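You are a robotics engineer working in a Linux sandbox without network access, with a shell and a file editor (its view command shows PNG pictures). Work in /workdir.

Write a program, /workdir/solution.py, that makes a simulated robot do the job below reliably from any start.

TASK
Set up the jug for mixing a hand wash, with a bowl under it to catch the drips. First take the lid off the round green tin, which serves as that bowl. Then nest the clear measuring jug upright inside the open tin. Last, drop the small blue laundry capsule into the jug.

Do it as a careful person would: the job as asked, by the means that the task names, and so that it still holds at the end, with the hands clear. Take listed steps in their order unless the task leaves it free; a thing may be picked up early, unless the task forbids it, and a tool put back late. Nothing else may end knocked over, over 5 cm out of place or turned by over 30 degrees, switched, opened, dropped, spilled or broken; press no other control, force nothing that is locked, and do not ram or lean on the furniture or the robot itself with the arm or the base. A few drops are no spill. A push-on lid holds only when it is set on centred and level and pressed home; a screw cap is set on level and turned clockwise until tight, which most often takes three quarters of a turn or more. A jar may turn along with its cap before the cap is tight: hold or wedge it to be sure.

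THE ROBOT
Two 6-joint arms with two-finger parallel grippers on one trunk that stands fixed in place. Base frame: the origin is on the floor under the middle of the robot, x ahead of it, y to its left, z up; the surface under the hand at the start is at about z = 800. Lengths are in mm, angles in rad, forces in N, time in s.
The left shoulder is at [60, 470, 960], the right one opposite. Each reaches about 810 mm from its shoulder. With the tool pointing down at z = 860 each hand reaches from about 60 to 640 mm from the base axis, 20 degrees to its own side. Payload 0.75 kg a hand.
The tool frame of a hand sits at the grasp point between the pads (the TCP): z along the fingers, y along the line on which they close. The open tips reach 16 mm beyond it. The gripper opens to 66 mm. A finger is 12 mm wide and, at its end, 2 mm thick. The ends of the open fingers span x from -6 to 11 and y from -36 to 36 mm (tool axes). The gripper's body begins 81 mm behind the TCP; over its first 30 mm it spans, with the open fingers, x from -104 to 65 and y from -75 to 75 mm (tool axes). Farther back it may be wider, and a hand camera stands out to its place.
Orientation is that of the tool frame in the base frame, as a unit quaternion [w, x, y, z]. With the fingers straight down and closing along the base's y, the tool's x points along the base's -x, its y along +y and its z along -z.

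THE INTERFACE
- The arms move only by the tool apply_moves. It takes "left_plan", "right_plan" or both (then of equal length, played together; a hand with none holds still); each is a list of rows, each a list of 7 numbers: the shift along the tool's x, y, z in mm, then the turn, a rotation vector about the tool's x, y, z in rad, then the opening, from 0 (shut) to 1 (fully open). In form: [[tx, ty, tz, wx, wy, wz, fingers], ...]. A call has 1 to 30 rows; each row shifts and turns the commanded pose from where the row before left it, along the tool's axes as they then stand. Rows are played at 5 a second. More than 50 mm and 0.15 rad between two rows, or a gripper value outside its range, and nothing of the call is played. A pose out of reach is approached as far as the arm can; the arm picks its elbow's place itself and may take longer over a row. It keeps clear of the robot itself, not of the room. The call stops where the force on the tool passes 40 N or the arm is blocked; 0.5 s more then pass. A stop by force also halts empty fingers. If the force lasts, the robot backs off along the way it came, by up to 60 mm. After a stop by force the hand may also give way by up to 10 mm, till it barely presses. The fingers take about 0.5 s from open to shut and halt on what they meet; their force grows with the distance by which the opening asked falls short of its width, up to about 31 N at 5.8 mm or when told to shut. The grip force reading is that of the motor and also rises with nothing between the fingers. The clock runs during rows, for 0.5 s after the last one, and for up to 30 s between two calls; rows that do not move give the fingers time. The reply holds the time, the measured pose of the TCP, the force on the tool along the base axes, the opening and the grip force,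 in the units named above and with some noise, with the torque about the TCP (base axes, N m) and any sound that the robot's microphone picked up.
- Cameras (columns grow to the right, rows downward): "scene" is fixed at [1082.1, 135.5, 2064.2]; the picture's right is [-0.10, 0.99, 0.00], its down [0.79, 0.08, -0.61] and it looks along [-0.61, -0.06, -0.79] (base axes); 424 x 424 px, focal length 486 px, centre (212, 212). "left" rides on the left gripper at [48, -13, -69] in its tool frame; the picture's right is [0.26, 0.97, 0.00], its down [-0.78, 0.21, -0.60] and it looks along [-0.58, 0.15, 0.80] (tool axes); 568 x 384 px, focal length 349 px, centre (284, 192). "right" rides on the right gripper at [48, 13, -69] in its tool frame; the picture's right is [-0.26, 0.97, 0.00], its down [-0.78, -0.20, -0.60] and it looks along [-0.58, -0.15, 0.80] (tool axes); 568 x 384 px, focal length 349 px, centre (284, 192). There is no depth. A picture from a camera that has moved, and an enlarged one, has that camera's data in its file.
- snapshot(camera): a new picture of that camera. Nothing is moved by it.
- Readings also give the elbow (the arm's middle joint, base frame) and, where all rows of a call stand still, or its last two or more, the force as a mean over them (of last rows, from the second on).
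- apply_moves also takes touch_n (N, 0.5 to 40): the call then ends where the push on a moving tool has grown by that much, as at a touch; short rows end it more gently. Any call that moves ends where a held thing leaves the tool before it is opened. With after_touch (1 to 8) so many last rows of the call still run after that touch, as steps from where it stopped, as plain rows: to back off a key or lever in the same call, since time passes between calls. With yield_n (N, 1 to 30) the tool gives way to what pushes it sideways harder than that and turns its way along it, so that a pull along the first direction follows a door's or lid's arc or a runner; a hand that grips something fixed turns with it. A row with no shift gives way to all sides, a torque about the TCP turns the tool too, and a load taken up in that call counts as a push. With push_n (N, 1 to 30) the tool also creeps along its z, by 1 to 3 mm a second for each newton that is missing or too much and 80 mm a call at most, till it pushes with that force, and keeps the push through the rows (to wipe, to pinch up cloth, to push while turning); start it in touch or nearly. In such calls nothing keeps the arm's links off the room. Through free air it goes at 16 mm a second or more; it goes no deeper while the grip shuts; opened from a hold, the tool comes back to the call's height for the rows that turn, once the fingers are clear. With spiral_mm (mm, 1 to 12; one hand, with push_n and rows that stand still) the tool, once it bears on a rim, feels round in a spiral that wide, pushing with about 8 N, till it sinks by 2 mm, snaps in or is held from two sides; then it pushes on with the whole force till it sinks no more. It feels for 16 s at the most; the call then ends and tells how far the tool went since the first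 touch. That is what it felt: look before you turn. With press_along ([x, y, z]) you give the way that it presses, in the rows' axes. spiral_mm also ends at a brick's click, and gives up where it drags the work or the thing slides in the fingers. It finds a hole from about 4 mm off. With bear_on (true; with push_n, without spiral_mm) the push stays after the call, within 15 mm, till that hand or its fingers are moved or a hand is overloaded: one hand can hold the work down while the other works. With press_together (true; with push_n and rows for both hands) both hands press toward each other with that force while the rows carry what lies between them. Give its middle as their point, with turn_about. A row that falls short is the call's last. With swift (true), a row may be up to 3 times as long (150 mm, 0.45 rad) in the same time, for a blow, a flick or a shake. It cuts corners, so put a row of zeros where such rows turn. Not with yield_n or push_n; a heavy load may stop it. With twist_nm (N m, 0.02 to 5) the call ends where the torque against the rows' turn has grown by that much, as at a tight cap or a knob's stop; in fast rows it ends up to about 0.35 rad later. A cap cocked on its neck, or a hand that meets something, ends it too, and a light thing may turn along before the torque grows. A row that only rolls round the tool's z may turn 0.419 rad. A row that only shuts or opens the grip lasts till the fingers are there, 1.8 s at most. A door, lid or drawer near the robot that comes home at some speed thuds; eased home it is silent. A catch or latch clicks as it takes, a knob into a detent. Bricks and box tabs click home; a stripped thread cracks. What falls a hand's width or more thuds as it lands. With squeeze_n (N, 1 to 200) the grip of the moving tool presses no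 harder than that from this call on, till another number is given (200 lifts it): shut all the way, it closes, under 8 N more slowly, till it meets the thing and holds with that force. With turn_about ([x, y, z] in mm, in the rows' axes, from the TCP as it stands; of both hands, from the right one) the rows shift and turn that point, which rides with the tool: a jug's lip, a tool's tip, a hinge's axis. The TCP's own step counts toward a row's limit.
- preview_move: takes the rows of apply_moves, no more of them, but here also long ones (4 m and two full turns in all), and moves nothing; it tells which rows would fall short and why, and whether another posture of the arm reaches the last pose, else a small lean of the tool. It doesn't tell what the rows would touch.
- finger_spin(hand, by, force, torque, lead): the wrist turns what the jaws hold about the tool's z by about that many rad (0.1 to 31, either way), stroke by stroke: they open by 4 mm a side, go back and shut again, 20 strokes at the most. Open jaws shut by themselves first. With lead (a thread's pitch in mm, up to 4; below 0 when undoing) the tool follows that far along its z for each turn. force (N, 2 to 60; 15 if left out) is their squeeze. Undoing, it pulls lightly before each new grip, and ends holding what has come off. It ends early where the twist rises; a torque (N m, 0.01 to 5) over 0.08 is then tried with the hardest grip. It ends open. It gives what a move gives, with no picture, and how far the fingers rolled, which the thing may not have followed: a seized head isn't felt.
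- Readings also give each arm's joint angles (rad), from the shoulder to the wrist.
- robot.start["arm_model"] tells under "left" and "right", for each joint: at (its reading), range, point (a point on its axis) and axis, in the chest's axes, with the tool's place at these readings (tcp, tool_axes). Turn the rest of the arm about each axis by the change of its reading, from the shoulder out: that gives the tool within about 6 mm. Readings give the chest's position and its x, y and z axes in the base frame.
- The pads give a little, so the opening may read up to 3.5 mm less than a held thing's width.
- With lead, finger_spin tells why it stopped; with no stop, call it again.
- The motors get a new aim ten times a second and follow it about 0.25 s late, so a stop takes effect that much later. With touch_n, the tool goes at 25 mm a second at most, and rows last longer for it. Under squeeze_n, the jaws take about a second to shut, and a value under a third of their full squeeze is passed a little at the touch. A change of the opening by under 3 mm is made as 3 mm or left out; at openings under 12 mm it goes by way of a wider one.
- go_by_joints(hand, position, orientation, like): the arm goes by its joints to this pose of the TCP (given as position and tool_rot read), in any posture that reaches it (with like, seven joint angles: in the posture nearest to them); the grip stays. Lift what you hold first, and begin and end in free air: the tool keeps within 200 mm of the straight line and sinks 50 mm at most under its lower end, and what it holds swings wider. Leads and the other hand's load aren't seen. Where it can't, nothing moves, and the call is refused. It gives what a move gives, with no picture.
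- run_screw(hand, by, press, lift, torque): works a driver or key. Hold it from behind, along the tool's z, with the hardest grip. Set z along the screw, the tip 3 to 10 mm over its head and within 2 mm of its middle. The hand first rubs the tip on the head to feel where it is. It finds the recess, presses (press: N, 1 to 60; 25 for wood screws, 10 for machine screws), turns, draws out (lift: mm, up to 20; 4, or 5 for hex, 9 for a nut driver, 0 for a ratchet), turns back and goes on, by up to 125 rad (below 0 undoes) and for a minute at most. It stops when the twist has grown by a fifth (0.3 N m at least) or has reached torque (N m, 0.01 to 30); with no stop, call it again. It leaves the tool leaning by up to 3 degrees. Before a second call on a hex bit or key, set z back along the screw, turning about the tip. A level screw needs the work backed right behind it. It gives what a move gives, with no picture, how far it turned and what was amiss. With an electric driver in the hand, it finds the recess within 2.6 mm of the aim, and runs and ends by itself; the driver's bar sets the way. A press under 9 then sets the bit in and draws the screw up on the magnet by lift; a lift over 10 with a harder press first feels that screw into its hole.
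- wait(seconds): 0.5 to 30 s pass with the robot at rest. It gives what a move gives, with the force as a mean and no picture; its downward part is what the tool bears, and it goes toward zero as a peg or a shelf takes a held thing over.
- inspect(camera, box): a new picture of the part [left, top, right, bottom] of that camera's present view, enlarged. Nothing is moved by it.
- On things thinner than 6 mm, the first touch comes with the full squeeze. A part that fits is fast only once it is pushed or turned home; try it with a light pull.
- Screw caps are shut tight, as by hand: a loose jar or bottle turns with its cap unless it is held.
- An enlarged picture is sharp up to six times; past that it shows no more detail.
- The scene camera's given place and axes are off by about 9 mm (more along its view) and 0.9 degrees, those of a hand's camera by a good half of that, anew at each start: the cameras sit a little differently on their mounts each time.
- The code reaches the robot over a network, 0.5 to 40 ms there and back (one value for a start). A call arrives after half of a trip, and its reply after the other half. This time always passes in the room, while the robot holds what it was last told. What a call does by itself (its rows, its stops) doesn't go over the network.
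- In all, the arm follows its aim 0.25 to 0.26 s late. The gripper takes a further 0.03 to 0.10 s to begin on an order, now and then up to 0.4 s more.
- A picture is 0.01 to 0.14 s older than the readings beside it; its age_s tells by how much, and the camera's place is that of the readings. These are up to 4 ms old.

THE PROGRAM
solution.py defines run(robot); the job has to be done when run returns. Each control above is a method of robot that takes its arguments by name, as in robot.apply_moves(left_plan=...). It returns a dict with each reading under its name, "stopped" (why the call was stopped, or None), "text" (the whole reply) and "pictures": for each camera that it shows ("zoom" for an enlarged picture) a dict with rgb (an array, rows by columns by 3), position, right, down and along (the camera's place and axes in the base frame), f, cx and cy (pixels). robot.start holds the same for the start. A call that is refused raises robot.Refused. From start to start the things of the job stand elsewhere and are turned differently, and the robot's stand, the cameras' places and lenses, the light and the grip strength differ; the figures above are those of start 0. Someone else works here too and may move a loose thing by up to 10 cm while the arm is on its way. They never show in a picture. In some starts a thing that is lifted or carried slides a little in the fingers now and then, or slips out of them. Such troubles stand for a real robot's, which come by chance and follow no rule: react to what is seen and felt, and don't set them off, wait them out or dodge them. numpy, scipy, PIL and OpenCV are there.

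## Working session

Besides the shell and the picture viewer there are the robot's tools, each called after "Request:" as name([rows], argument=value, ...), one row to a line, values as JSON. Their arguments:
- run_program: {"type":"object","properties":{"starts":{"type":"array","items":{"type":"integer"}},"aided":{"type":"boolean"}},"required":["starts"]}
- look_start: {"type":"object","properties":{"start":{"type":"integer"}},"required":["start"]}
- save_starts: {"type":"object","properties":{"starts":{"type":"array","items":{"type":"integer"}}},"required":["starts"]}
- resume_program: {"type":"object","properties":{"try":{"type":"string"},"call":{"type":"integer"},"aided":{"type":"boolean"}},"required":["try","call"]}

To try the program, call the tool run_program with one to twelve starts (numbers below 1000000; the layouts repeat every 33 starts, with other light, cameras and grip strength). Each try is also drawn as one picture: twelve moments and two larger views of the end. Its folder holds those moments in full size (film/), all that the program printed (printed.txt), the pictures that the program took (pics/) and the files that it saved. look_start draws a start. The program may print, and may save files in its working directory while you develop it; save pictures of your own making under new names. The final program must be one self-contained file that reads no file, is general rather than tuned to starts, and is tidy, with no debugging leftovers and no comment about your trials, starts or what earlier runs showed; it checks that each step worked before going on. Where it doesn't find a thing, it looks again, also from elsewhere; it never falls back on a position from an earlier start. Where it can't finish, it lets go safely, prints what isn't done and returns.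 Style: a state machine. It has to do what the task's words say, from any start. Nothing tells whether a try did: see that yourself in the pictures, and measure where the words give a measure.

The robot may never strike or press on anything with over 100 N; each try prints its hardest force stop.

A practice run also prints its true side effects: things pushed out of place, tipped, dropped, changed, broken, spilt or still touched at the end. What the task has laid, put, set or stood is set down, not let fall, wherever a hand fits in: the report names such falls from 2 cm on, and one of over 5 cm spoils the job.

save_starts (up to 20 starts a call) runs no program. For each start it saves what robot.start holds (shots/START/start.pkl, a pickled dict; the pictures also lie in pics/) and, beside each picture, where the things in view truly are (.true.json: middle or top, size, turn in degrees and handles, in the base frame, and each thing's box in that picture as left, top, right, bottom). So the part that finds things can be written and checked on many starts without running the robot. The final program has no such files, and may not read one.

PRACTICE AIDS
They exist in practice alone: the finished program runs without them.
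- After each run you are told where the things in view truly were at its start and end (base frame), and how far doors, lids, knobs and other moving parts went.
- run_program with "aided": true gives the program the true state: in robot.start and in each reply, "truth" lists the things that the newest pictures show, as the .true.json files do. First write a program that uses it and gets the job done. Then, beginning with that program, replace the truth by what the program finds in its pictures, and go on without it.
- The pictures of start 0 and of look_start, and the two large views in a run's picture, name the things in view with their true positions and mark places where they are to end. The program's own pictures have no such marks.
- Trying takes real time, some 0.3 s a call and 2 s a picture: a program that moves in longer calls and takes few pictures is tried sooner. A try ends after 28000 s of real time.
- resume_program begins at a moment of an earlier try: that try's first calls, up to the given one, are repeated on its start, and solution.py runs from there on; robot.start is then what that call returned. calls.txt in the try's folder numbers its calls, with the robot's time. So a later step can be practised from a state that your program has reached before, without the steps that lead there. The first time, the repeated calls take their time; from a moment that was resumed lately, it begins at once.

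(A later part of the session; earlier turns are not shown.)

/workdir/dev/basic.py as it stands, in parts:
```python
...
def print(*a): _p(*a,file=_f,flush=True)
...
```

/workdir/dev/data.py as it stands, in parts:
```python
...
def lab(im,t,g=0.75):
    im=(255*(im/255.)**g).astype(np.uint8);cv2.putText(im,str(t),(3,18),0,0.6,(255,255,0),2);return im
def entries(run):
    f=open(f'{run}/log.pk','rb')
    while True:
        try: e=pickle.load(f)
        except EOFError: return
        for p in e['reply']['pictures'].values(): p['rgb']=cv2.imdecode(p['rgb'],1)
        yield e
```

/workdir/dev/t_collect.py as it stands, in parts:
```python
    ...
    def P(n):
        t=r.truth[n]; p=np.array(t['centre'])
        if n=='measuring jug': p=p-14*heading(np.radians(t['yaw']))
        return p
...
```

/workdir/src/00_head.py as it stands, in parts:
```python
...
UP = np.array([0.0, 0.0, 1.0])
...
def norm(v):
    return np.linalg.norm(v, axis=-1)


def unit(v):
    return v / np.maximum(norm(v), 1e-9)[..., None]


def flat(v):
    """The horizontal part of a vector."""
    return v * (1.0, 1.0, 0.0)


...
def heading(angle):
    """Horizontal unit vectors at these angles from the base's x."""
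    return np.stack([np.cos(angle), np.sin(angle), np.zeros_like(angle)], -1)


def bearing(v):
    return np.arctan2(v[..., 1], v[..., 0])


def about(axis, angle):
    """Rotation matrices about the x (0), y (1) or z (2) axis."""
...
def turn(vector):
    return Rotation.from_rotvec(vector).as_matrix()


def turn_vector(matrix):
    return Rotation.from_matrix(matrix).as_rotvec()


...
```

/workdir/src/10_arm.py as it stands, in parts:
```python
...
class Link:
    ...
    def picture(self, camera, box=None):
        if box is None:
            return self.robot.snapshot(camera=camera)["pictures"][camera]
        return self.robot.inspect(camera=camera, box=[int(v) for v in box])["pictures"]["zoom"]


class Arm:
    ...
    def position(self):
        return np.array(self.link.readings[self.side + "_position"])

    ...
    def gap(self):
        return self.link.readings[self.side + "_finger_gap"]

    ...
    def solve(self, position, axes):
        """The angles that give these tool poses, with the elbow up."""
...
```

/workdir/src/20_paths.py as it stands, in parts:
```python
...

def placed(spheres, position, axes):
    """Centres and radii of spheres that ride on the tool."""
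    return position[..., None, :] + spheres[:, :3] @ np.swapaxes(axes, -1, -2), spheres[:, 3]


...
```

```bash
cd /workdir && cat runs/009*/out.txt | cut -c1-150 | sed 's/^[0-9]* *//' | sort | uniq -c | head; cat > src/30_vision.py <<'EOF'


# ---------------------------------------------------------------- pictures

@dataclass(frozen=True)
class Pose:
    position: np.ndarray
    axes: np.ndarray = field(default_factory=lambda: np.eye(3))

    def __matmul__(self, other):
        return Pose(self.apply(other.position), self.axes @ other.axes)

    def apply(self, points):
        return np.asarray(points) @ self.axes.T + self.position

    def inverse(self):
        return Pose(-self.position @ self.axes, self.axes.T)

    @property
    def yaw(self):
        return float(bearing(self.axes[:, 0]))

    @property
    def tilt(self):
        return float(np.arccos(np.clip(self.axes[2, 2], -1, 1)))


@dataclass(frozen=True)
class Edge:
    """A kind of outline: its colour channel, its profile and a contrast that counts as clear."""
    channel: str
    profile: str        # "fall" or "rise" from the inside outward, "ridge", or "any" of these
    contrast: float


GREEN_INSIDE = Edge("green", "fall", 0.10)
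GREEN_OUTSIDE = Edge("green", "rise", 0.10)
BLUE_INSIDE = Edge("blue", "fall", 0.15)
HAZE_INSIDE = Edge("light", "fall", 0.06)
DARK_INSIDE = Edge("light", "rise", 0.15)
THIN_LINE = Edge("light", "ridge", 0.05)
METAL_RIM = Edge("light", "any", 0.15)
ORIENTATIONS = 16


class View:
    """A picture with its camera's pose; valid marks the pixels that no arm hides."""

    def __init__(self, picture, pose=None):
        self.rgb = picture["rgb"]
        self.pose = pose or given_pose(picture)
        self.f = picture["f"]
        self.centre = np.array([picture["cx"], picture["cy"]]) - 0.5
        self.size = np.array(self.rgb.shape[1::-1])
        self.valid = np.ones(self.rgb.shape[:2], np.uint8)
        r, g, b = cv2.split(cv2.GaussianBlur(self.rgb.astype(np.float32), (0, 0), 0.7))
        self.channels = {"light": np.log((r + g + b) / 3 + 30),
                         "green": np.maximum(g - np.maximum(r, b), 0) / (g + 20),
                         "blue": np.maximum(np.minimum(g - r, 0.7 * (b - r) + b - g), 0) / (g + 20)}
        self.maps = {}

    def project(self, points):
        local = (points - self.pose.position) @ self.pose.axes
        return self.centre + self.f * local[..., :2] / np.maximum(local[..., 2:], 3.0)

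    def scale(self, point):
        """Pixels per millimetre at a point."""
        return self.f / max((point - self.pose.position) @ self.pose.axes[:, 2], 30.0)

    def on_level(self, pixels, z):
        """Where the rays through these pixels meet a level plane."""
        slopes = (pixels - self.centre) / self.f
        rays = slopes @ self.pose.axes[:, :2].T + self.pose.axes[:, 2]
        return self.pose.position + rays * (z - self.pose.position[2]) / np.minimum(rays[..., 2:], -0.02)

    def sees(self, pixels):
        inside = ((pixels > 2) & (pixels < self.size - 3)).all(-1)
        u, v = np.moveaxis(np.where(inside[..., None], pixels + 0.5, 0).astype(np.int32), -1, 0)
        return inside & (self.valid[v, u] > 0)

    def hide(self, points, margin):
        """Mark the convex outline of these points as hidden."""
        hull = cv2.convexHull(np.clip(self.project(points), -2e4, 2e4).astype(np.int32))
        cv2.fillConvexPoly(self.valid, hull, 0)
        cv2.polylines(self.valid, [hull], True, 0, 2 * margin + 1)

    def sample(self, channel, pixels):
        rows = pixels.reshape(len(pixels), -1, 2).astype(np.float32)
        return cv2.remap(self.channels[channel], rows, None, cv2.INTER_LINEAR,
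                         borderMode=cv2.BORDER_REPLICATE).reshape(pixels.shape[:-1])

    def edge_maps(self, edge, width, tolerance):
        """For each outward direction, how clear such an edge is within tolerance of each pixel."""
        key = (edge, width, tolerance)
        if key not in self.maps:
            u, v = np.meshgrid(*[np.arange(-width - 7, width + 8, dtype=np.float32)] * 2)
            disc = cv2.getStructuringElement(cv2.MORPH_ELLIPSE, (2 * tolerance + 1,) * 2)
            maps = np.empty((ORIENTATIONS, *self.valid.shape), np.float32)
            for i in range(ORIENTATIONS // 2):
                c, s, _ = heading(2 * np.pi * i / ORIENTATIONS)
                bands = []
                for shift in (-width, 0, width):
                    kernel = np.exp(-(u * c + v * s - shift) ** 2 / 0.8 - (v * c - u * s) ** 2 / 12)
                    bands.append(cv2.filter2D(self.channels[edge.channel], -1, kernel / kernel.sum()))
                for j, ordered in ((i, bands), (i + ORIENTATIONS // 2, bands[::-1])):
                    maps[j] = cv2.dilate(clearness(edge_strength(edge, *ordered)), disc)
            self.maps[key] = maps
        return self.maps[key]


def given_pose(picture):
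    axes = np.stack([picture[name] for name in ("right", "down", "along")], -1)
    return Pose(np.array(picture["position"], float), Rotation.from_matrix(axes).as_matrix())


def edge_strength(edge, inner, middle, outer):
    fall = inner - outer
    ridge = middle - (inner + outer) / 2
    if edge.profile == "ridge":
        strength = ridge - 0.3 * abs(fall)
    elif edge.profile == "any":
        strength = np.maximum(abs(fall), 2 * ridge + 0.5 * abs(fall))
    else:
        strength = fall if edge.profile == "fall" else -fall
    return np.maximum(strength, 0) / edge.contrast


def clearness(strength):
    return strength ** 2 / (strength ** 2 + 0.5)


# ---------------------------------------------------------------- fitting shapes

@dataclass
class Curve:
    """Points of an outline in a thing's own axes; seen from the eye it runs anticlockwise."""
    edge: Edge
    points: np.ndarray
    tangents: np.ndarray
    weight: object = 1.0        # of each point; 0 where the thing hides it


@dataclass
class Sighting:
    """A fitted pose, the clear part of the outline in view, and the part of it in view."""
    pose: Pose
    support: float
    seen: float
    covariance: np.ndarray

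    def doubt(self, point=(0, 0, 0)):
        """The largest standard deviation of where a point of the thing is."""
        jacobian = np.hstack([np.eye(3), np.cross(np.eye(3), self.pose.axes @ point).T])
        return float(np.sqrt(np.linalg.eigvalsh(jacobian @ self.covariance @ jacobian.T)[-1]))


def trace(view, curve, position, axes):
    """A curve's points in the base frame, their pixels and the outward normals there."""
    points = curve.points @ axes.T + position[..., None, :]
    pixels = view.project(points)
    along = unit(view.project(points + curve.tangents @ axes.T) - pixels)
    return points, pixels, along[..., ::-1] * (-1, 1)


def edge_width(view, curve, points):
    """Half the width, in pixels, over which this curve's profile is read."""
    if curve.edge.profile != "ridge":
        return 2
    return int(np.clip(round(1.5 * view.scale(points.reshape(-1, 3).mean(0))), 2, 6))


def scores(view, shape, positions, axes, tolerance):
    """How well a shape's outline meets the picture's edges at each of these positions."""
    total, weights, whole = 0.0, 0.0, 0.0
    for curve in shape((view.pose.position - positions) @ axes):
        points, pixels, normals = trace(view, curve, positions, axes)
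        seen = view.sees(pixels)
        u, v = np.moveaxis(np.where(seen[..., None], pixels + 0.5, 0).astype(np.int32), -1, 0)
        bins = np.round(bearing(normals) * ORIENTATIONS / (2 * np.pi)).astype(np.int32) % ORIENTATIONS
        maps = view.edge_maps(curve.edge, edge_width(view, curve, points), tolerance)
        total = total + (maps[bins, v, u] * seen * curve.weight).sum(-1)
        weights = weights + (seen * curve.weight).sum(-1)
        whole = whole + (np.ones(seen.shape) * curve.weight).sum(-1)
    return total / (weights + 0.25 * (whole - weights))


def search(view, shape, guess, radius, heights=(0.0,), count=3):
    """The most promising distinct positions of a shape within a radius of a guessed pose."""
    scale = view.scale(guess.position + 60 * UP)
    step = max(radius / 36, 2.5 / scale)
    ticks = np.arange(-radius, radius + step, step)
    grid = np.stack(np.meshgrid(ticks, ticks, heights), -1).reshape(-1, 3)
    positions = guess.position + grid[norm(grid[:, :2]) <= radius + step]
    score = scores(view, shape, positions, guess.axes, int(np.clip(0.55 * step * scale + 0.3, 1, 6)))
    return [Pose(p, guess.axes) for p in peaks(positions, score, count, 14.0)]


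def peaks(positions, score, count, spacing):
    found = []
    while len(found) < count and score.max() > 0:
        found.append(positions[np.argmax(score)])
        score = np.where(norm(flat(positions - found[-1])) < spacing, 0, score)
    return found


def nearest_edges(view, curve, pose, spread):
    """For a curve's points: offset to the best edge along the normal, its clearness, and Jacobian."""
    points, pixels, normals = trace(view, curve, pose.position, pose.axes)
    width = edge_width(view, curve, points)
    reach = np.ceil(2.5 * spread)
    offsets = np.arange(-reach - width, reach + width + 0.25, 0.5)
    across = pixels[:, None] + offsets[:, None] * normals[:, None]
    along = (normals[:, ::-1] * (1, -1))[:, None]
    profile = np.mean([view.sample(curve.edge.channel, across + k * along)
                       for k in (-3, -1.5, 0, 1.5, 3)], 0)
    k = 2 * width
    strength = edge_strength(curve.edge, profile[:, :-2 * k], profile[:, k:-k], profile[:, 2 * k:])
    offsets = offsets[k + 1:-k - 1]
    before, here, after = strength[:, :-2], strength[:, 1:-1], strength[:, 2:]
    merit = (here >= before) * (here >= after) * clearness(here) * here ** 0.3
    best = np.argmax(merit * np.exp(-0.5 * (offsets / (1.3 * spread)) ** 2), 1)
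    found = clearness(here[np.arange(len(best)), best]) * (merit.max(1) > 0)
    gradient = np.stack([((view.project(points + 0.1 * e) - pixels) * normals).sum(-1) / 0.1
                         for e in np.eye(3)], -1)
    jacobian = np.hstack([gradient, np.cross(points - pose.position, gradient)])
    weight = curve.weight * np.ones(len(points))
    return offsets[best], found, jacobian, weight * view.sees(pixels), weight


def fit(view, shape, pose, sigma, prior=None, spreads=(6, 6, 4, 4, 2.5, 2.5, 1.5, 1.5)):
    """Pull a shape onto the picture's edges; sigma is the leeway about the prior (shift, turn)."""
    prior = prior or pose
    stiffness = np.diag(1 / np.square(sigma))
    for spread in spreads:
        curves = shape(pose.inverse().apply(view.pose.position))
        offset, found, jacobian, seen, weight = map(
            np.concatenate, zip(*(nearest_edges(view, c, pose, spread) for c in curves)))
        noise = np.hypot(0.8, 0.25 * norm(jacobian[:, :3]))
        pull = np.r_[prior.position - pose.position, turn_vector(prior.axes @ pose.axes.T)]
        step = np.zeros(6)
        for _ in range(4):
            misfit = (offset - jacobian @ step) / np.maximum(0.5 * spread, noise)
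            trust = seen * found / (1 + misfit ** 2) / noise ** 2
            normal = (jacobian.T * trust) @ jacobian + stiffness
            step = np.linalg.solve(normal, (jacobian.T * trust) @ offset + stiffness @ pull)
        pose = Pose(pose.position + step[:3], turn(step[3:]) @ pose.axes)
    close = np.exp(-((offset - jacobian @ step) / (2 * noise)) ** 4)
    return Sighting(pose, float((seen * found * close).sum() / max(seen.sum(), 1.0)),
                    float(seen.sum() / weight.sum()), np.linalg.inv(normal))
EOF
cat > src/35_shapes.py <<'EOF'


# ---------------------------------------------------------------- the things' shapes
# A shape gives the curves that an eye at a place in the thing's own axes sees. The origin
# is the middle of the thing's foot; the jug's x points to its handle.

TABLE = 800.0
TIN_RADIUS, TIN_HEIGHT, TIN_FLOOR = 73.0, 60.0, 4.0
LID_RADIUS, LID_HEIGHT, LID_SEAT = 76.0, 17.0, 46.0
KNOB_RADIUS, KNOB_HEIGHT = 10.0, 30.0
JUG_RIM, JUG_FOOT, JUG_HEIGHT = 59.0, 47.0, 144.0
CAPSULE_HALF = np.array([21.0, 18.5, 9.5])


def ring(count):
    return (np.arange(count) + 0.5) * 2 * np.pi / count


def circle(edge, radius, z, angles, weight=1.0):
    radial = heading(angles)
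    points = radial * np.asarray(radius)[..., None] + UP * np.asarray(z)[..., None]
    return Curve(edge, points, np.cross(UP, radial), weight)


def facing_limit(eye, low, high):
    """Cosine of the angle from the eye's bearing up to which a cone's wall faces it."""
    radius = low[0] + (high[0] - low[0]) * (eye[..., 2] - low[1]) / (high[1] - low[1])
    return (radius / np.maximum(norm(eye[..., :2]), 1e-6))[..., None]


def facing(eye, low, high, angles):
    return np.cos(angles - bearing(eye)[..., None]) > facing_limit(eye, low, high)


def cone_sides(edge, eye, low, high, count, weight=1.0):
    """The two straight sides of a cone between rings given as (radius, z)."""
    limit = facing_limit(eye, low, high)
    sign = np.repeat([1.0, -1.0], count)
    s = np.tile(np.linspace(0.1, 0.85, count), 2)[:, None]
    radial = heading(bearing(eye)[..., None] + sign * np.arccos(np.clip(limit, -1, 1)))
    foot, top = radial * low[0] + UP * low[1], radial * high[0] + UP * high[1]
    return Curve(edge, foot + s * (top - foot), sign[:, None] * unit(top - foot), weight * (limit < 0.75))


def cone_ends(edge, eye, low, high, count, weight=1.0):
    """The round parts of a cone's outline: its foot in front, its top behind."""
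    front = facing(eye, low, high, ring(count))
    return circle(edge, np.where(front, low[0], high[0]), np.where(front, low[1], high[1]),
                  ring(count), weight)


def knob_outline(eye, z):
    return cone_ends(GREEN_OUTSIDE, eye, (KNOB_RADIUS, z - 1), (KNOB_RADIUS, z + 1), 16, 0.7)


def lid_shape(eye):
    return [cone_ends(GREEN_INSIDE, eye, (LID_RADIUS, 0), (LID_RADIUS - 0.5, 14.5), 56),
            knob_outline(eye, KNOB_HEIGHT)]


def shut_tin_shape(eye):
    low, high = (TIN_RADIUS, 0), (LID_RADIUS - 0.5, LID_SEAT + 14.5)
    return [cone_ends(GREEN_INSIDE, eye, low, high, 56), cone_sides(GREEN_INSIDE, eye, low, high, 3),
            knob_outline(eye, LID_SEAT + KNOB_HEIGHT)]


def open_tin_shape(eye):
    low, high = (TIN_RADIUS, 0), (TIN_RADIUS, TIN_HEIGHT)
    angles = ring(56)
    wall = facing(eye, (TIN_RADIUS + 30, 0), (TIN_RADIUS + 30, 1), angles)
    return [circle(METAL_RIM, TIN_RADIUS - 0.5, TIN_HEIGHT, angles, 1.0 * ~wall),
            circle(GREEN_OUTSIDE, TIN_RADIUS, TIN_HEIGHT - 0.5, angles, 1.0 * wall),
            circle(GREEN_INSIDE, TIN_RADIUS, 0.0, angles, 1.0 * wall)]


def round_jug_shape(eye):
    """The jug without what tells its yaw."""
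    return [circle(THIN_LINE, JUG_RIM, JUG_HEIGHT, ring(56)), circle(HAZE_INSIDE, JUG_FOOT, 2.0, ring(28)),
            cone_sides(HAZE_INSIDE, eye, (JUG_FOOT + 1, 0), (JUG_RIM, JUG_HEIGHT), 5, 0.5)]


def capsule_shape(eye):
    """The outline of a box with rounded edges."""
    middle = UP * CAPSULE_HALF[2]
    sight = unit(eye - middle)[..., None, :]
    first = unit(np.cross((0.01, 0.0, 1.0), sight))
    angles = ring(40)[:, None]
    across = np.cos(angles) * first + np.sin(angles) * np.cross(sight, first)
    normals = unit(across + sight * 20 / norm(eye - middle)[..., None, None])
    extent = abs(normals * CAPSULE_HALF)
    corner = extent ** 0.3 / (extent ** 1.3).sum(-1, keepdims=True) ** (0.3 / 1.3)
    return [Curve(BLUE_INSIDE, middle + np.sign(normals) * corner * CAPSULE_HALF, np.cross(sight, across))]
EOF
cat > dev/env.py <<'EOF'
import sys,glob,pickle,json,time,os
sys.path.insert(0,'/workdir/dev')
from data import *
for _f in sorted(glob.glob('/workdir/src/*.py')): exec(compile(open(_f).read(),_f,'exec'))
np.set_printoptions(precision=1,suppress=True,linewidth=200)
def tool_of(state,h):
    q=state[h+'_tool_rot'];return Pose(np.array(state[h+'_position']),Rotation.from_quat(q[1:]+q[:1]).as_matrix())
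def true_pose(t):
    y=np.radians(t['yaw']);p=np.array([*t['centre'][:2],t['foot_top_z'][0]])
    if t['name']=='measuring jug': p=p-14*heading(y)
    return Pose(p,about(2,y))
def items(pat):
    for run in sorted(glob.glob('/workdir/runs/'+pat)):
        for e in entries(run):
            if e['name'] in('snapshot','inspect'):
                e['run']=os.path.basename(run);e['cam']=e['args']['camera'];e['pic']=list(e['reply']['pictures'].values())[0]
                e['shut']='lid' not in e['truth'] or e['truth']['lid']['foot_top_z'][0]>830 and e['truth']['lid']['foot_top_z'][0]<850
                yield e
def draw(view,shape,pose,text='',im=None,col=(255,0,0)):
    im=lab(view.rgb,text) if im is None else im
    for c in shape(pose.inverse().apply(view.pose.position)):
        _,px,n=trace(view,c,pose.position,pose.axes);w=c.weight*np.ones(len(px));s=view.sees(px)
        for p,a,b in zip(px,w,s):
            if a>0 and abs(p).max()<3000: cv2.circle(im,(int(p[0]*8),int(p[1]*8)),10,col if b else (0,0,255),-1,cv2.LINE_AA,3)
    return im
def crop(im,view,P,mm,size=256):
    u=view.project(P);k=size/(2*mm*view.scale(P));return cv2.warpAffine(im,np.array([[k,0,size/2-k*u[0]],[0,k,size/2-k*u[1]]]),(size,size),flags=cv2.INTER_AREA)
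EOF
cat > dev/c_finger.py <<'EOF'
from env import *
from scipy.optimize import least_squares
# finger silhouette points from pictures with a light wall behind
D=[]
for e in list(items('008*'))+list(items('009*')):
    if e['tag']!='fingers' or e['state'][e['cam']+'_finger_gap']<10: continue
    h=e['cam'];T=tool_of(e['state'],h);v=View(e['pic']);v.pose=T.inverse()@v.pose;D.append((e['run'],h,e['state'][h+'_finger_gap'],v))
def mk(g,gap,o):
    x0,x1,th,sx0,sx1,so,si,y0=g
    def shape(eye):
        C=[]
        for sg in (1,-1):
            s=np.linspace(3,42,14)[:,None];m=np.array([1,sg,1]);off=np.array([0,gap/2+y0,16])
            d1=np.array([sx1,so,-1]);d0=np.array([sx0,si,-1])
            C.append(Curve(DARK_INSIDE,(off+[x1,th,0]+s[:12]*d1)*m-o,-sg*d1*m))
            C.append(Curve(DARK_INSIDE,(off+[x0,0,0]+s*d0)*m-o,sg*d0*m))
            C.append(Curve(DARK_INSIDE,(off+np.linspace(x0+1.5,x1-1.5,5)[:,None]*[1,0,0])*m-o,-sg*np.array([1.,0,0])))
        return C
    return shape
g=np.array([-2.8,7.8,2.5,-0.34,0.31,0.40,0.045,0])
S=[4,4,4,.006,.006,.006]
F=[fit(v,mk(g,gap,v.pose.position),Pose(v.pose.position),S,spreads=(30,30,20,12,8,4,2,2)) for _,_,gap,v in D]
keys=sorted(set(d[:2] for d in D));X={d[:2]:np.r_[f.pose.position-d[3].pose.position,turn_vector(f.pose.axes)] for d,f in zip(D,F)}
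for it in range(4):
    obs=[]
    for d in D:
        v=d[3];x=X[d[:2]];P=Pose(v.pose.position+x[:3],turn(x[3:]));o=[]
        for c in mk(g,d[2],v.pose.position)(None):
            _,px,n=trace(v,c,P.position,P.axes);off,fo,_,se,_=nearest_edges(v,c,P,5);o.append((px+n*off[:,None],n,fo*se))
        obs.append(o)
    def res(z):
        r=[(z[0]+z[1]-5)*np.ones(1)*1.0]
        for d,o in zip(D,obs):
            v=d[3];i=keys.index(d[:2]);x=z[8+6*i:14+6*i]
            for c,(q,n,w) in zip(mk(z[:8],d[2],v.pose.position)(None),o): r.append(((trace(v,c,v.pose.position+x[:3],turn(x[3:]))[1]-q)*n).sum(1)*w*2)
        return np.concatenate(r+[(z[8:].reshape(-1,6)/S).ravel()])
    s=least_squares(res,np.r_[g,np.concatenate([X[k] for k in keys])],loss='soft_l1',x_scale='jac',max_nfev=8);g=s.x[:8];X={k:s.x[8+6*i:14+6*i] for i,k in enumerate(keys)}
print(list(g.round(3)),np.median(abs(s.fun))/2)
for k in keys: print(k,X[k][:3],np.degrees(X[k][3:]))
EOF
python3 dev/c_finger.py
```

```text
      6 !! ['heard: pop']
[np.float64(-2.25), np.float64(7.77), np.float64(0.876), np.float64(-0.372), np.float64(0.196), np.float64(0.469), np.float64(0.105), np.float64(0.168)] 0.11376232279695923
('008_start21', 'left') [-1.6  3.2 -1.7] [ 2.  -0.4  0.7]
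('008_start21', 'right') [ 4.   8.  -0.6] [-0.5  0.  -0.7]
('009_start15', 'left') [ 2.2  4.2 -6.7] [0.1 0.2 0.6]
('009_start15', 'right') [-1.7 -6.6 -0. ] [-0.2  0.3  0.1]
('009_start2', 'left') [1.  7.6 3.6] [ 0.5 -0.   0.2]
('009_start2', 'right') [ 1.9 -3.2  1.2] [-0.5  0.1 -0.6]
('009_start22', 'left') [-3.4  1.4  7.8] [ 0.3 -0.2  0.4]
('009_start22', 'right') [ 2.7 -0.1 -3.7] [-0.3 -0.2  0.2]
('009_start29', 'left') [ 1.2 -3.3 -0.5] [0.5 0.3 0.6]
('009_start29', 'right') [ 2.   0.8 -1.3] [-0.   0.1 -0.1]
('009_start31', 'left') [ 4.6  2.2 -6.6] [ 0.4 -0.   0.3]
('009_start31', 'right') [ 8.9 -6.3 -1.1] [0.5 0.  0. ]
('009_start4', 'left') [-0.3  1.4  4.4] [ 0.4 -0.5  0.5]
('009_start4', 'right') [ 1.5 -3.9  6.6] [-0.5  0.1 -0.6]
```

```bash
cd /workdir && ls . src dev runs && cat src/00_head.py src/10_arm.py
```

```text
.:
dev
dev0.py
pics
runs
shots
solution.py
src
start0
v

dev:
__pycache__
basic.py
c_finger.py
data.py
env.py
lag.py
lag2.py
mont.py
t_collect.py
t_shape.py
wrap.py

runs:
003_start0
004_start0
005_start0
006_start0
007_start1
007_start13
007_start14
007_start16
007_start24
007_start26
007_start28
007_start5
008_start21
009_start15
009_start2
009_start22
009_start29
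009_start31
009_start4

src:
00_head.py
10_arm.py
20_paths.py
30_vision.py
35_shapes.py
"""Open the green tin, nest the measuring jug in it and drop the capsule into the jug.

The job is a state machine (class Job). Its SURVEY state looks at the table and
chooses the next step from what it sees, so every step is checked before the
next one begins, and a step that was disturbed is done again.

The arms' readings are good to a few millimetres but off by some degrees, so
things are found by fitting their known shapes to pictures, and every grasp is
steered by the hand's own camera. Lengths are in mm, angles in rad, forces in N.
"""
from dataclasses import dataclass, field, replace
from enum import Enum, auto

import cv2
import numpy as np
from scipy.spatial.transform import Rotation

UP = np.array([0.0, 0.0, 1.0])
SIDES = ("left", "right")


class Setback(Exception):
    """A step did not work; the table is surveyed anew."""


# ---------------------------------------------------------------- geometry

def norm(v):
    return np.linalg.norm(v, axis=-1)


def unit(v):
    return v / np.maximum(norm(v), 1e-9)[..., None]


def flat(v):
    """The horizontal part of a vector."""
    return v * (1.0, 1.0, 0.0)


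def wrap(angle):
    return (angle + np.pi) % (2 * np.pi) - np.pi


def heading(angle):
    """Horizontal unit vectors at these angles from the base's x."""
    return np.stack([np.cos(angle), np.sin(angle), np.zeros_like(angle)], -1)


def bearing(v):
    return np.arctan2(v[..., 1], v[..., 0])


def about(axis, angle):
    """Rotation matrices about the x (0), y (1) or z (2) axis."""
    i, j = (axis + 1) % 3, (axis + 2) % 3
    m = np.zeros(np.shape(angle) + (3, 3))
    m[..., axis, axis] = 1.0
    m[..., i, i] = m[..., j, j] = np.cos(angle)
    m[..., j, i] = np.sin(angle)
    m[..., i, j] = -np.sin(angle)
    return m


def turn(vector):
    return Rotation.from_rotvec(vector).as_matrix()


def turn_vector(matrix):
    return Rotation.from_matrix(matrix).as_rotvec()


def swing(a, b):
    """The smallest rotation that takes direction a to direction b."""
    axis = np.cross(unit(a), unit(b))
    return turn(unit(axis) * np.arctan2(norm(axis), unit(a) @ unit(b)))


def tool_axes(yaw, lean=0.0, roll=0.0):
    """A tool that points down, its camera looking toward yaw.

    The fingers lean toward yaw by lean, and to the left of it by roll.
    """
    return about(2, yaw) @ about(0, roll) @ about(1, np.pi - np.asarray(lean))


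# ---------------------------------------------------------------- arms

FULL_GAP = 66.0
TIP_LENGTH = 16.0
ROW_SHIFT, ROW_TURN, ROWS_PER_CALL = 48.0, 0.145, 30
STRETCH_RESERVE = 22.0      # near full stretch, friction reads as a large force
JOINT_RESERVE = 0.1


class Link:
    """The robot's controls, with the newest readings kept at hand."""

    def __init__(self, robot):
        self.robot = robot
        self.readings = robot.start

    def act(self, control, **arguments):
        self.readings = getattr(self.robot, control)(**arguments)
        return self.readings

    def picture(self, camera, box=None):
        if box is None:
            return self.robot.snapshot(camera=camera)["pictures"][camera]
        return self.robot.inspect(camera=camera, box=[int(v) for v in box])["pictures"]["zoom"]


class Arm:
    """Kinematics and moves of one arm.

    Its six angles are the waist's bearing, the upper arm's slant from the
    vertical, the elbow's bend and the wrist's roll, bend and roll.
    """

    def __init__(self, link, side):
        self.link, self.side = link, side
        start = link.robot.start
        model = start["arm_model"][side]
        points = np.array(model["point"] + [model["tcp"]]) + start["chest position"]
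        self.shoulder = points[1]
        self.upper, self.fore, self.hand = norm(np.diff(points[[1, 3, 5, 7]], axis=0))
        self.reach = self.upper + self.fore - STRETCH_RESERVE
        self.limits = np.array(model["range"])[[0, 1, 3, 4, 5, 6]]
        self.limits[1] += self.solve(points[7], np.array(model["tool_axes"]).T)[1] - model["at"][1]
        self.limits[4, 0] = 0.2
        self.opening = 1.0
        self.lead = np.zeros(6)     # by how much the command is ahead of each joint

    @property
    def position(self):
        return np.array(self.link.readings[self.side + "_position"])

    @property
    def axes(self):
        w, x, y, z = self.link.readings[self.side + "_tool_rot"]
        return Rotation.from_quat([x, y, z, w]).as_matrix()

    @property
    def angles(self):
        return self.solve(self.position, self.axes)

    @property
    def gap(self):
        return self.link.readings[self.side + "_finger_gap"]

    @property
    def force(self):
        return np.array(self.link.readings[self.side + "_contact_force"])

    def wrist(self, position, axes):
        return position - self.hand * axes[..., 2]

    def stretch(self, position, axes):
        return norm(self.wrist(position, axes) - self.shoulder)

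    def solve(self, position, axes):
        """The angles that give these tool poses, with the elbow up."""
        line = self.wrist(position, axes) - self.shoulder
        a, b = self.upper, self.fore
        c = np.clip(norm(line), 20.0, a + b - 0.01)
        waist = bearing(line)
        slant = (np.arctan2(norm(flat(line)), line[..., 2])
                 - np.arccos((a * a + c * c - b * b) / (2 * a * c)))
        bend = np.arccos((c * c - a * a - b * b) / (2 * a * b))
        m = about(1, -slant - bend) @ about(2, -waist) @ axes
        return np.stack([waist, slant, bend, np.arctan2(m[..., 1, 2], m[..., 0, 2]),
                         np.arccos(np.clip(m[..., 2, 2], -1, 1)),
                         np.arctan2(m[..., 2, 1], -m[..., 2, 0])], -1)

    def elbow(self, q):
        return self.shoulder + self.upper * (about(2, q[..., 0]) @ about(1, q[..., 1]))[..., 2]

    def pose(self, q):
        """The tool's position and axes at these angles."""
        forearm = about(2, q[..., 0]) @ about(1, q[..., 1] + q[..., 2])
        axes = forearm @ about(2, q[..., 3]) @ about(1, q[..., 4]) @ about(2, q[..., 5])
        return self.elbow(q) + self.fore * forearm[..., 2] + self.hand * axes[..., 2], axes

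    def reaches(self, position, axes, slack=0.0):
        """Whether the arm takes these poses; slack (0 to 1) spends that part of its reserve."""
        q, reserve = self.solve(position, axes), JOINT_RESERVE * (1 - slack)
        inside = (q > self.limits[:, 0] + reserve) & (q < self.limits[:, 1] - reserve)
        out = norm(flat(self.wrist(position, axes) - self.shoulder))
        return (inside.all(-1) & (out > 150 - 40 * slack)
                & (self.stretch(position, axes) < self.reach + STRETCH_RESERVE * slack))

    def friction_lead(self, q, direction):
        """How far the command has to be ahead for the joints to move this way."""
        lever = norm(flat(self.wrist(*self.pose(q)) - self.shoulder))
        forward = np.array([0.003, 0.010, 0.008, 0.004, 0.005, 0.002])
        backward = np.array([0.003, 0.00006 * lever, 0.009, 0.004, 0.005, 0.002])
        return np.where(direction > 0, forward, -backward)

    def follow(self, path, pressing=False, **options):
        """Go through these angles, one row each. Returns why the arm stopped, or None."""
        path = list(path)
        while path:
            q = self.angles
            lead, run, rows = self.lead, np.zeros(6), []
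            command = q + lead
            while path and len(rows) < ROWS_PER_CALL - 4:
                step = path[0] - q
                q = path.pop(0)
                run = np.where(run * step < 0, step, run + step)
                lead = lead + np.clip(abs(step) / 0.003, 0, 1) * (self.friction_lead(q, step) - lead)
                rows += self.rows(self.pose(command), self.pose(q + lead))
                command = q + lead
            stopped = self.play(rows, command, **options)
            if stopped:
                return stopped
            if not pressing:
                self.lead = np.where(abs(run) > 0.06, lead, self.lead)
        return None

    def rows(self, start, end):
        """The fewest rows that take the command from one pose to another."""
        shift = start[1].T @ (end[0] - start[0])
        twist = turn_vector(start[1].T @ end[1])
        n = int(max(norm(shift) / ROW_SHIFT, norm(twist) / ROW_TURN)) + 1
        return [[float(v) for v in (*(turn(-twist * i / n) @ shift / n), *(twist / n), self.opening)]
                for i in range(n)]

    def play(self, rows, command, **options):
        stopped = self.link.act("apply_moves", **{self.side + "_plan": rows}, **options)["stopped"]
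        self.lead = np.zeros(6) if stopped else np.clip(command - self.angles, -0.08, 0.08)
        return stopped

    def line(self, position, axes=None, step=20.0, start=None):
        """The angles along a straight move that eases in and out."""
        p0, r0 = start or (self.position, self.axes)
        twist = np.zeros(3) if axes is None else turn_vector(axes @ r0.T)
        s = eased(max(norm(position - p0) / step, norm(twist) / 0.1))[:, None]
        return self.solve(p0 + s * (position - p0), turn(s * twist) @ r0)

    def arc(self, position, axes, step=35.0, start=None):
        """The angles along a move in which all joints turn evenly."""
        q0, q1 = self.solve(*(start or (self.position, self.axes))), self.solve(position, axes)
        p, r = self.pose(np.linspace(q0, q1, 9))
        length = norm(np.diff(p, axis=0)).sum()
        twist = norm(turn_vector(r[1:] @ r[:-1].transpose(0, 2, 1))).sum()
        return q0 + eased(max(length / step, twist / 0.125))[:, None] * (q1 - q0)

    def move(self, position, axes=None, step=20.0, **options):
        return self.follow(self.line(position, axes, step), **options)

    def grip(self, gap, rows=2, **options):
        self.opening = float(np.clip(gap / FULL_GAP, 0, 1))
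        return self.play([[0, 0, 0, 0, 0, 0, self.opening]] * rows, self.angles + self.lead, **options)


def eased(steps):
    """Fractions up to 1, at most 1/steps apart, and closer at both ends."""
    n = int(steps) + (3 if steps > 1.5 else 1)
    speed = np.minimum(np.minimum(np.arange(1, n + 1), np.arange(n, 0, -1)), 3)
    return np.cumsum(speed) / speed.sum()
```

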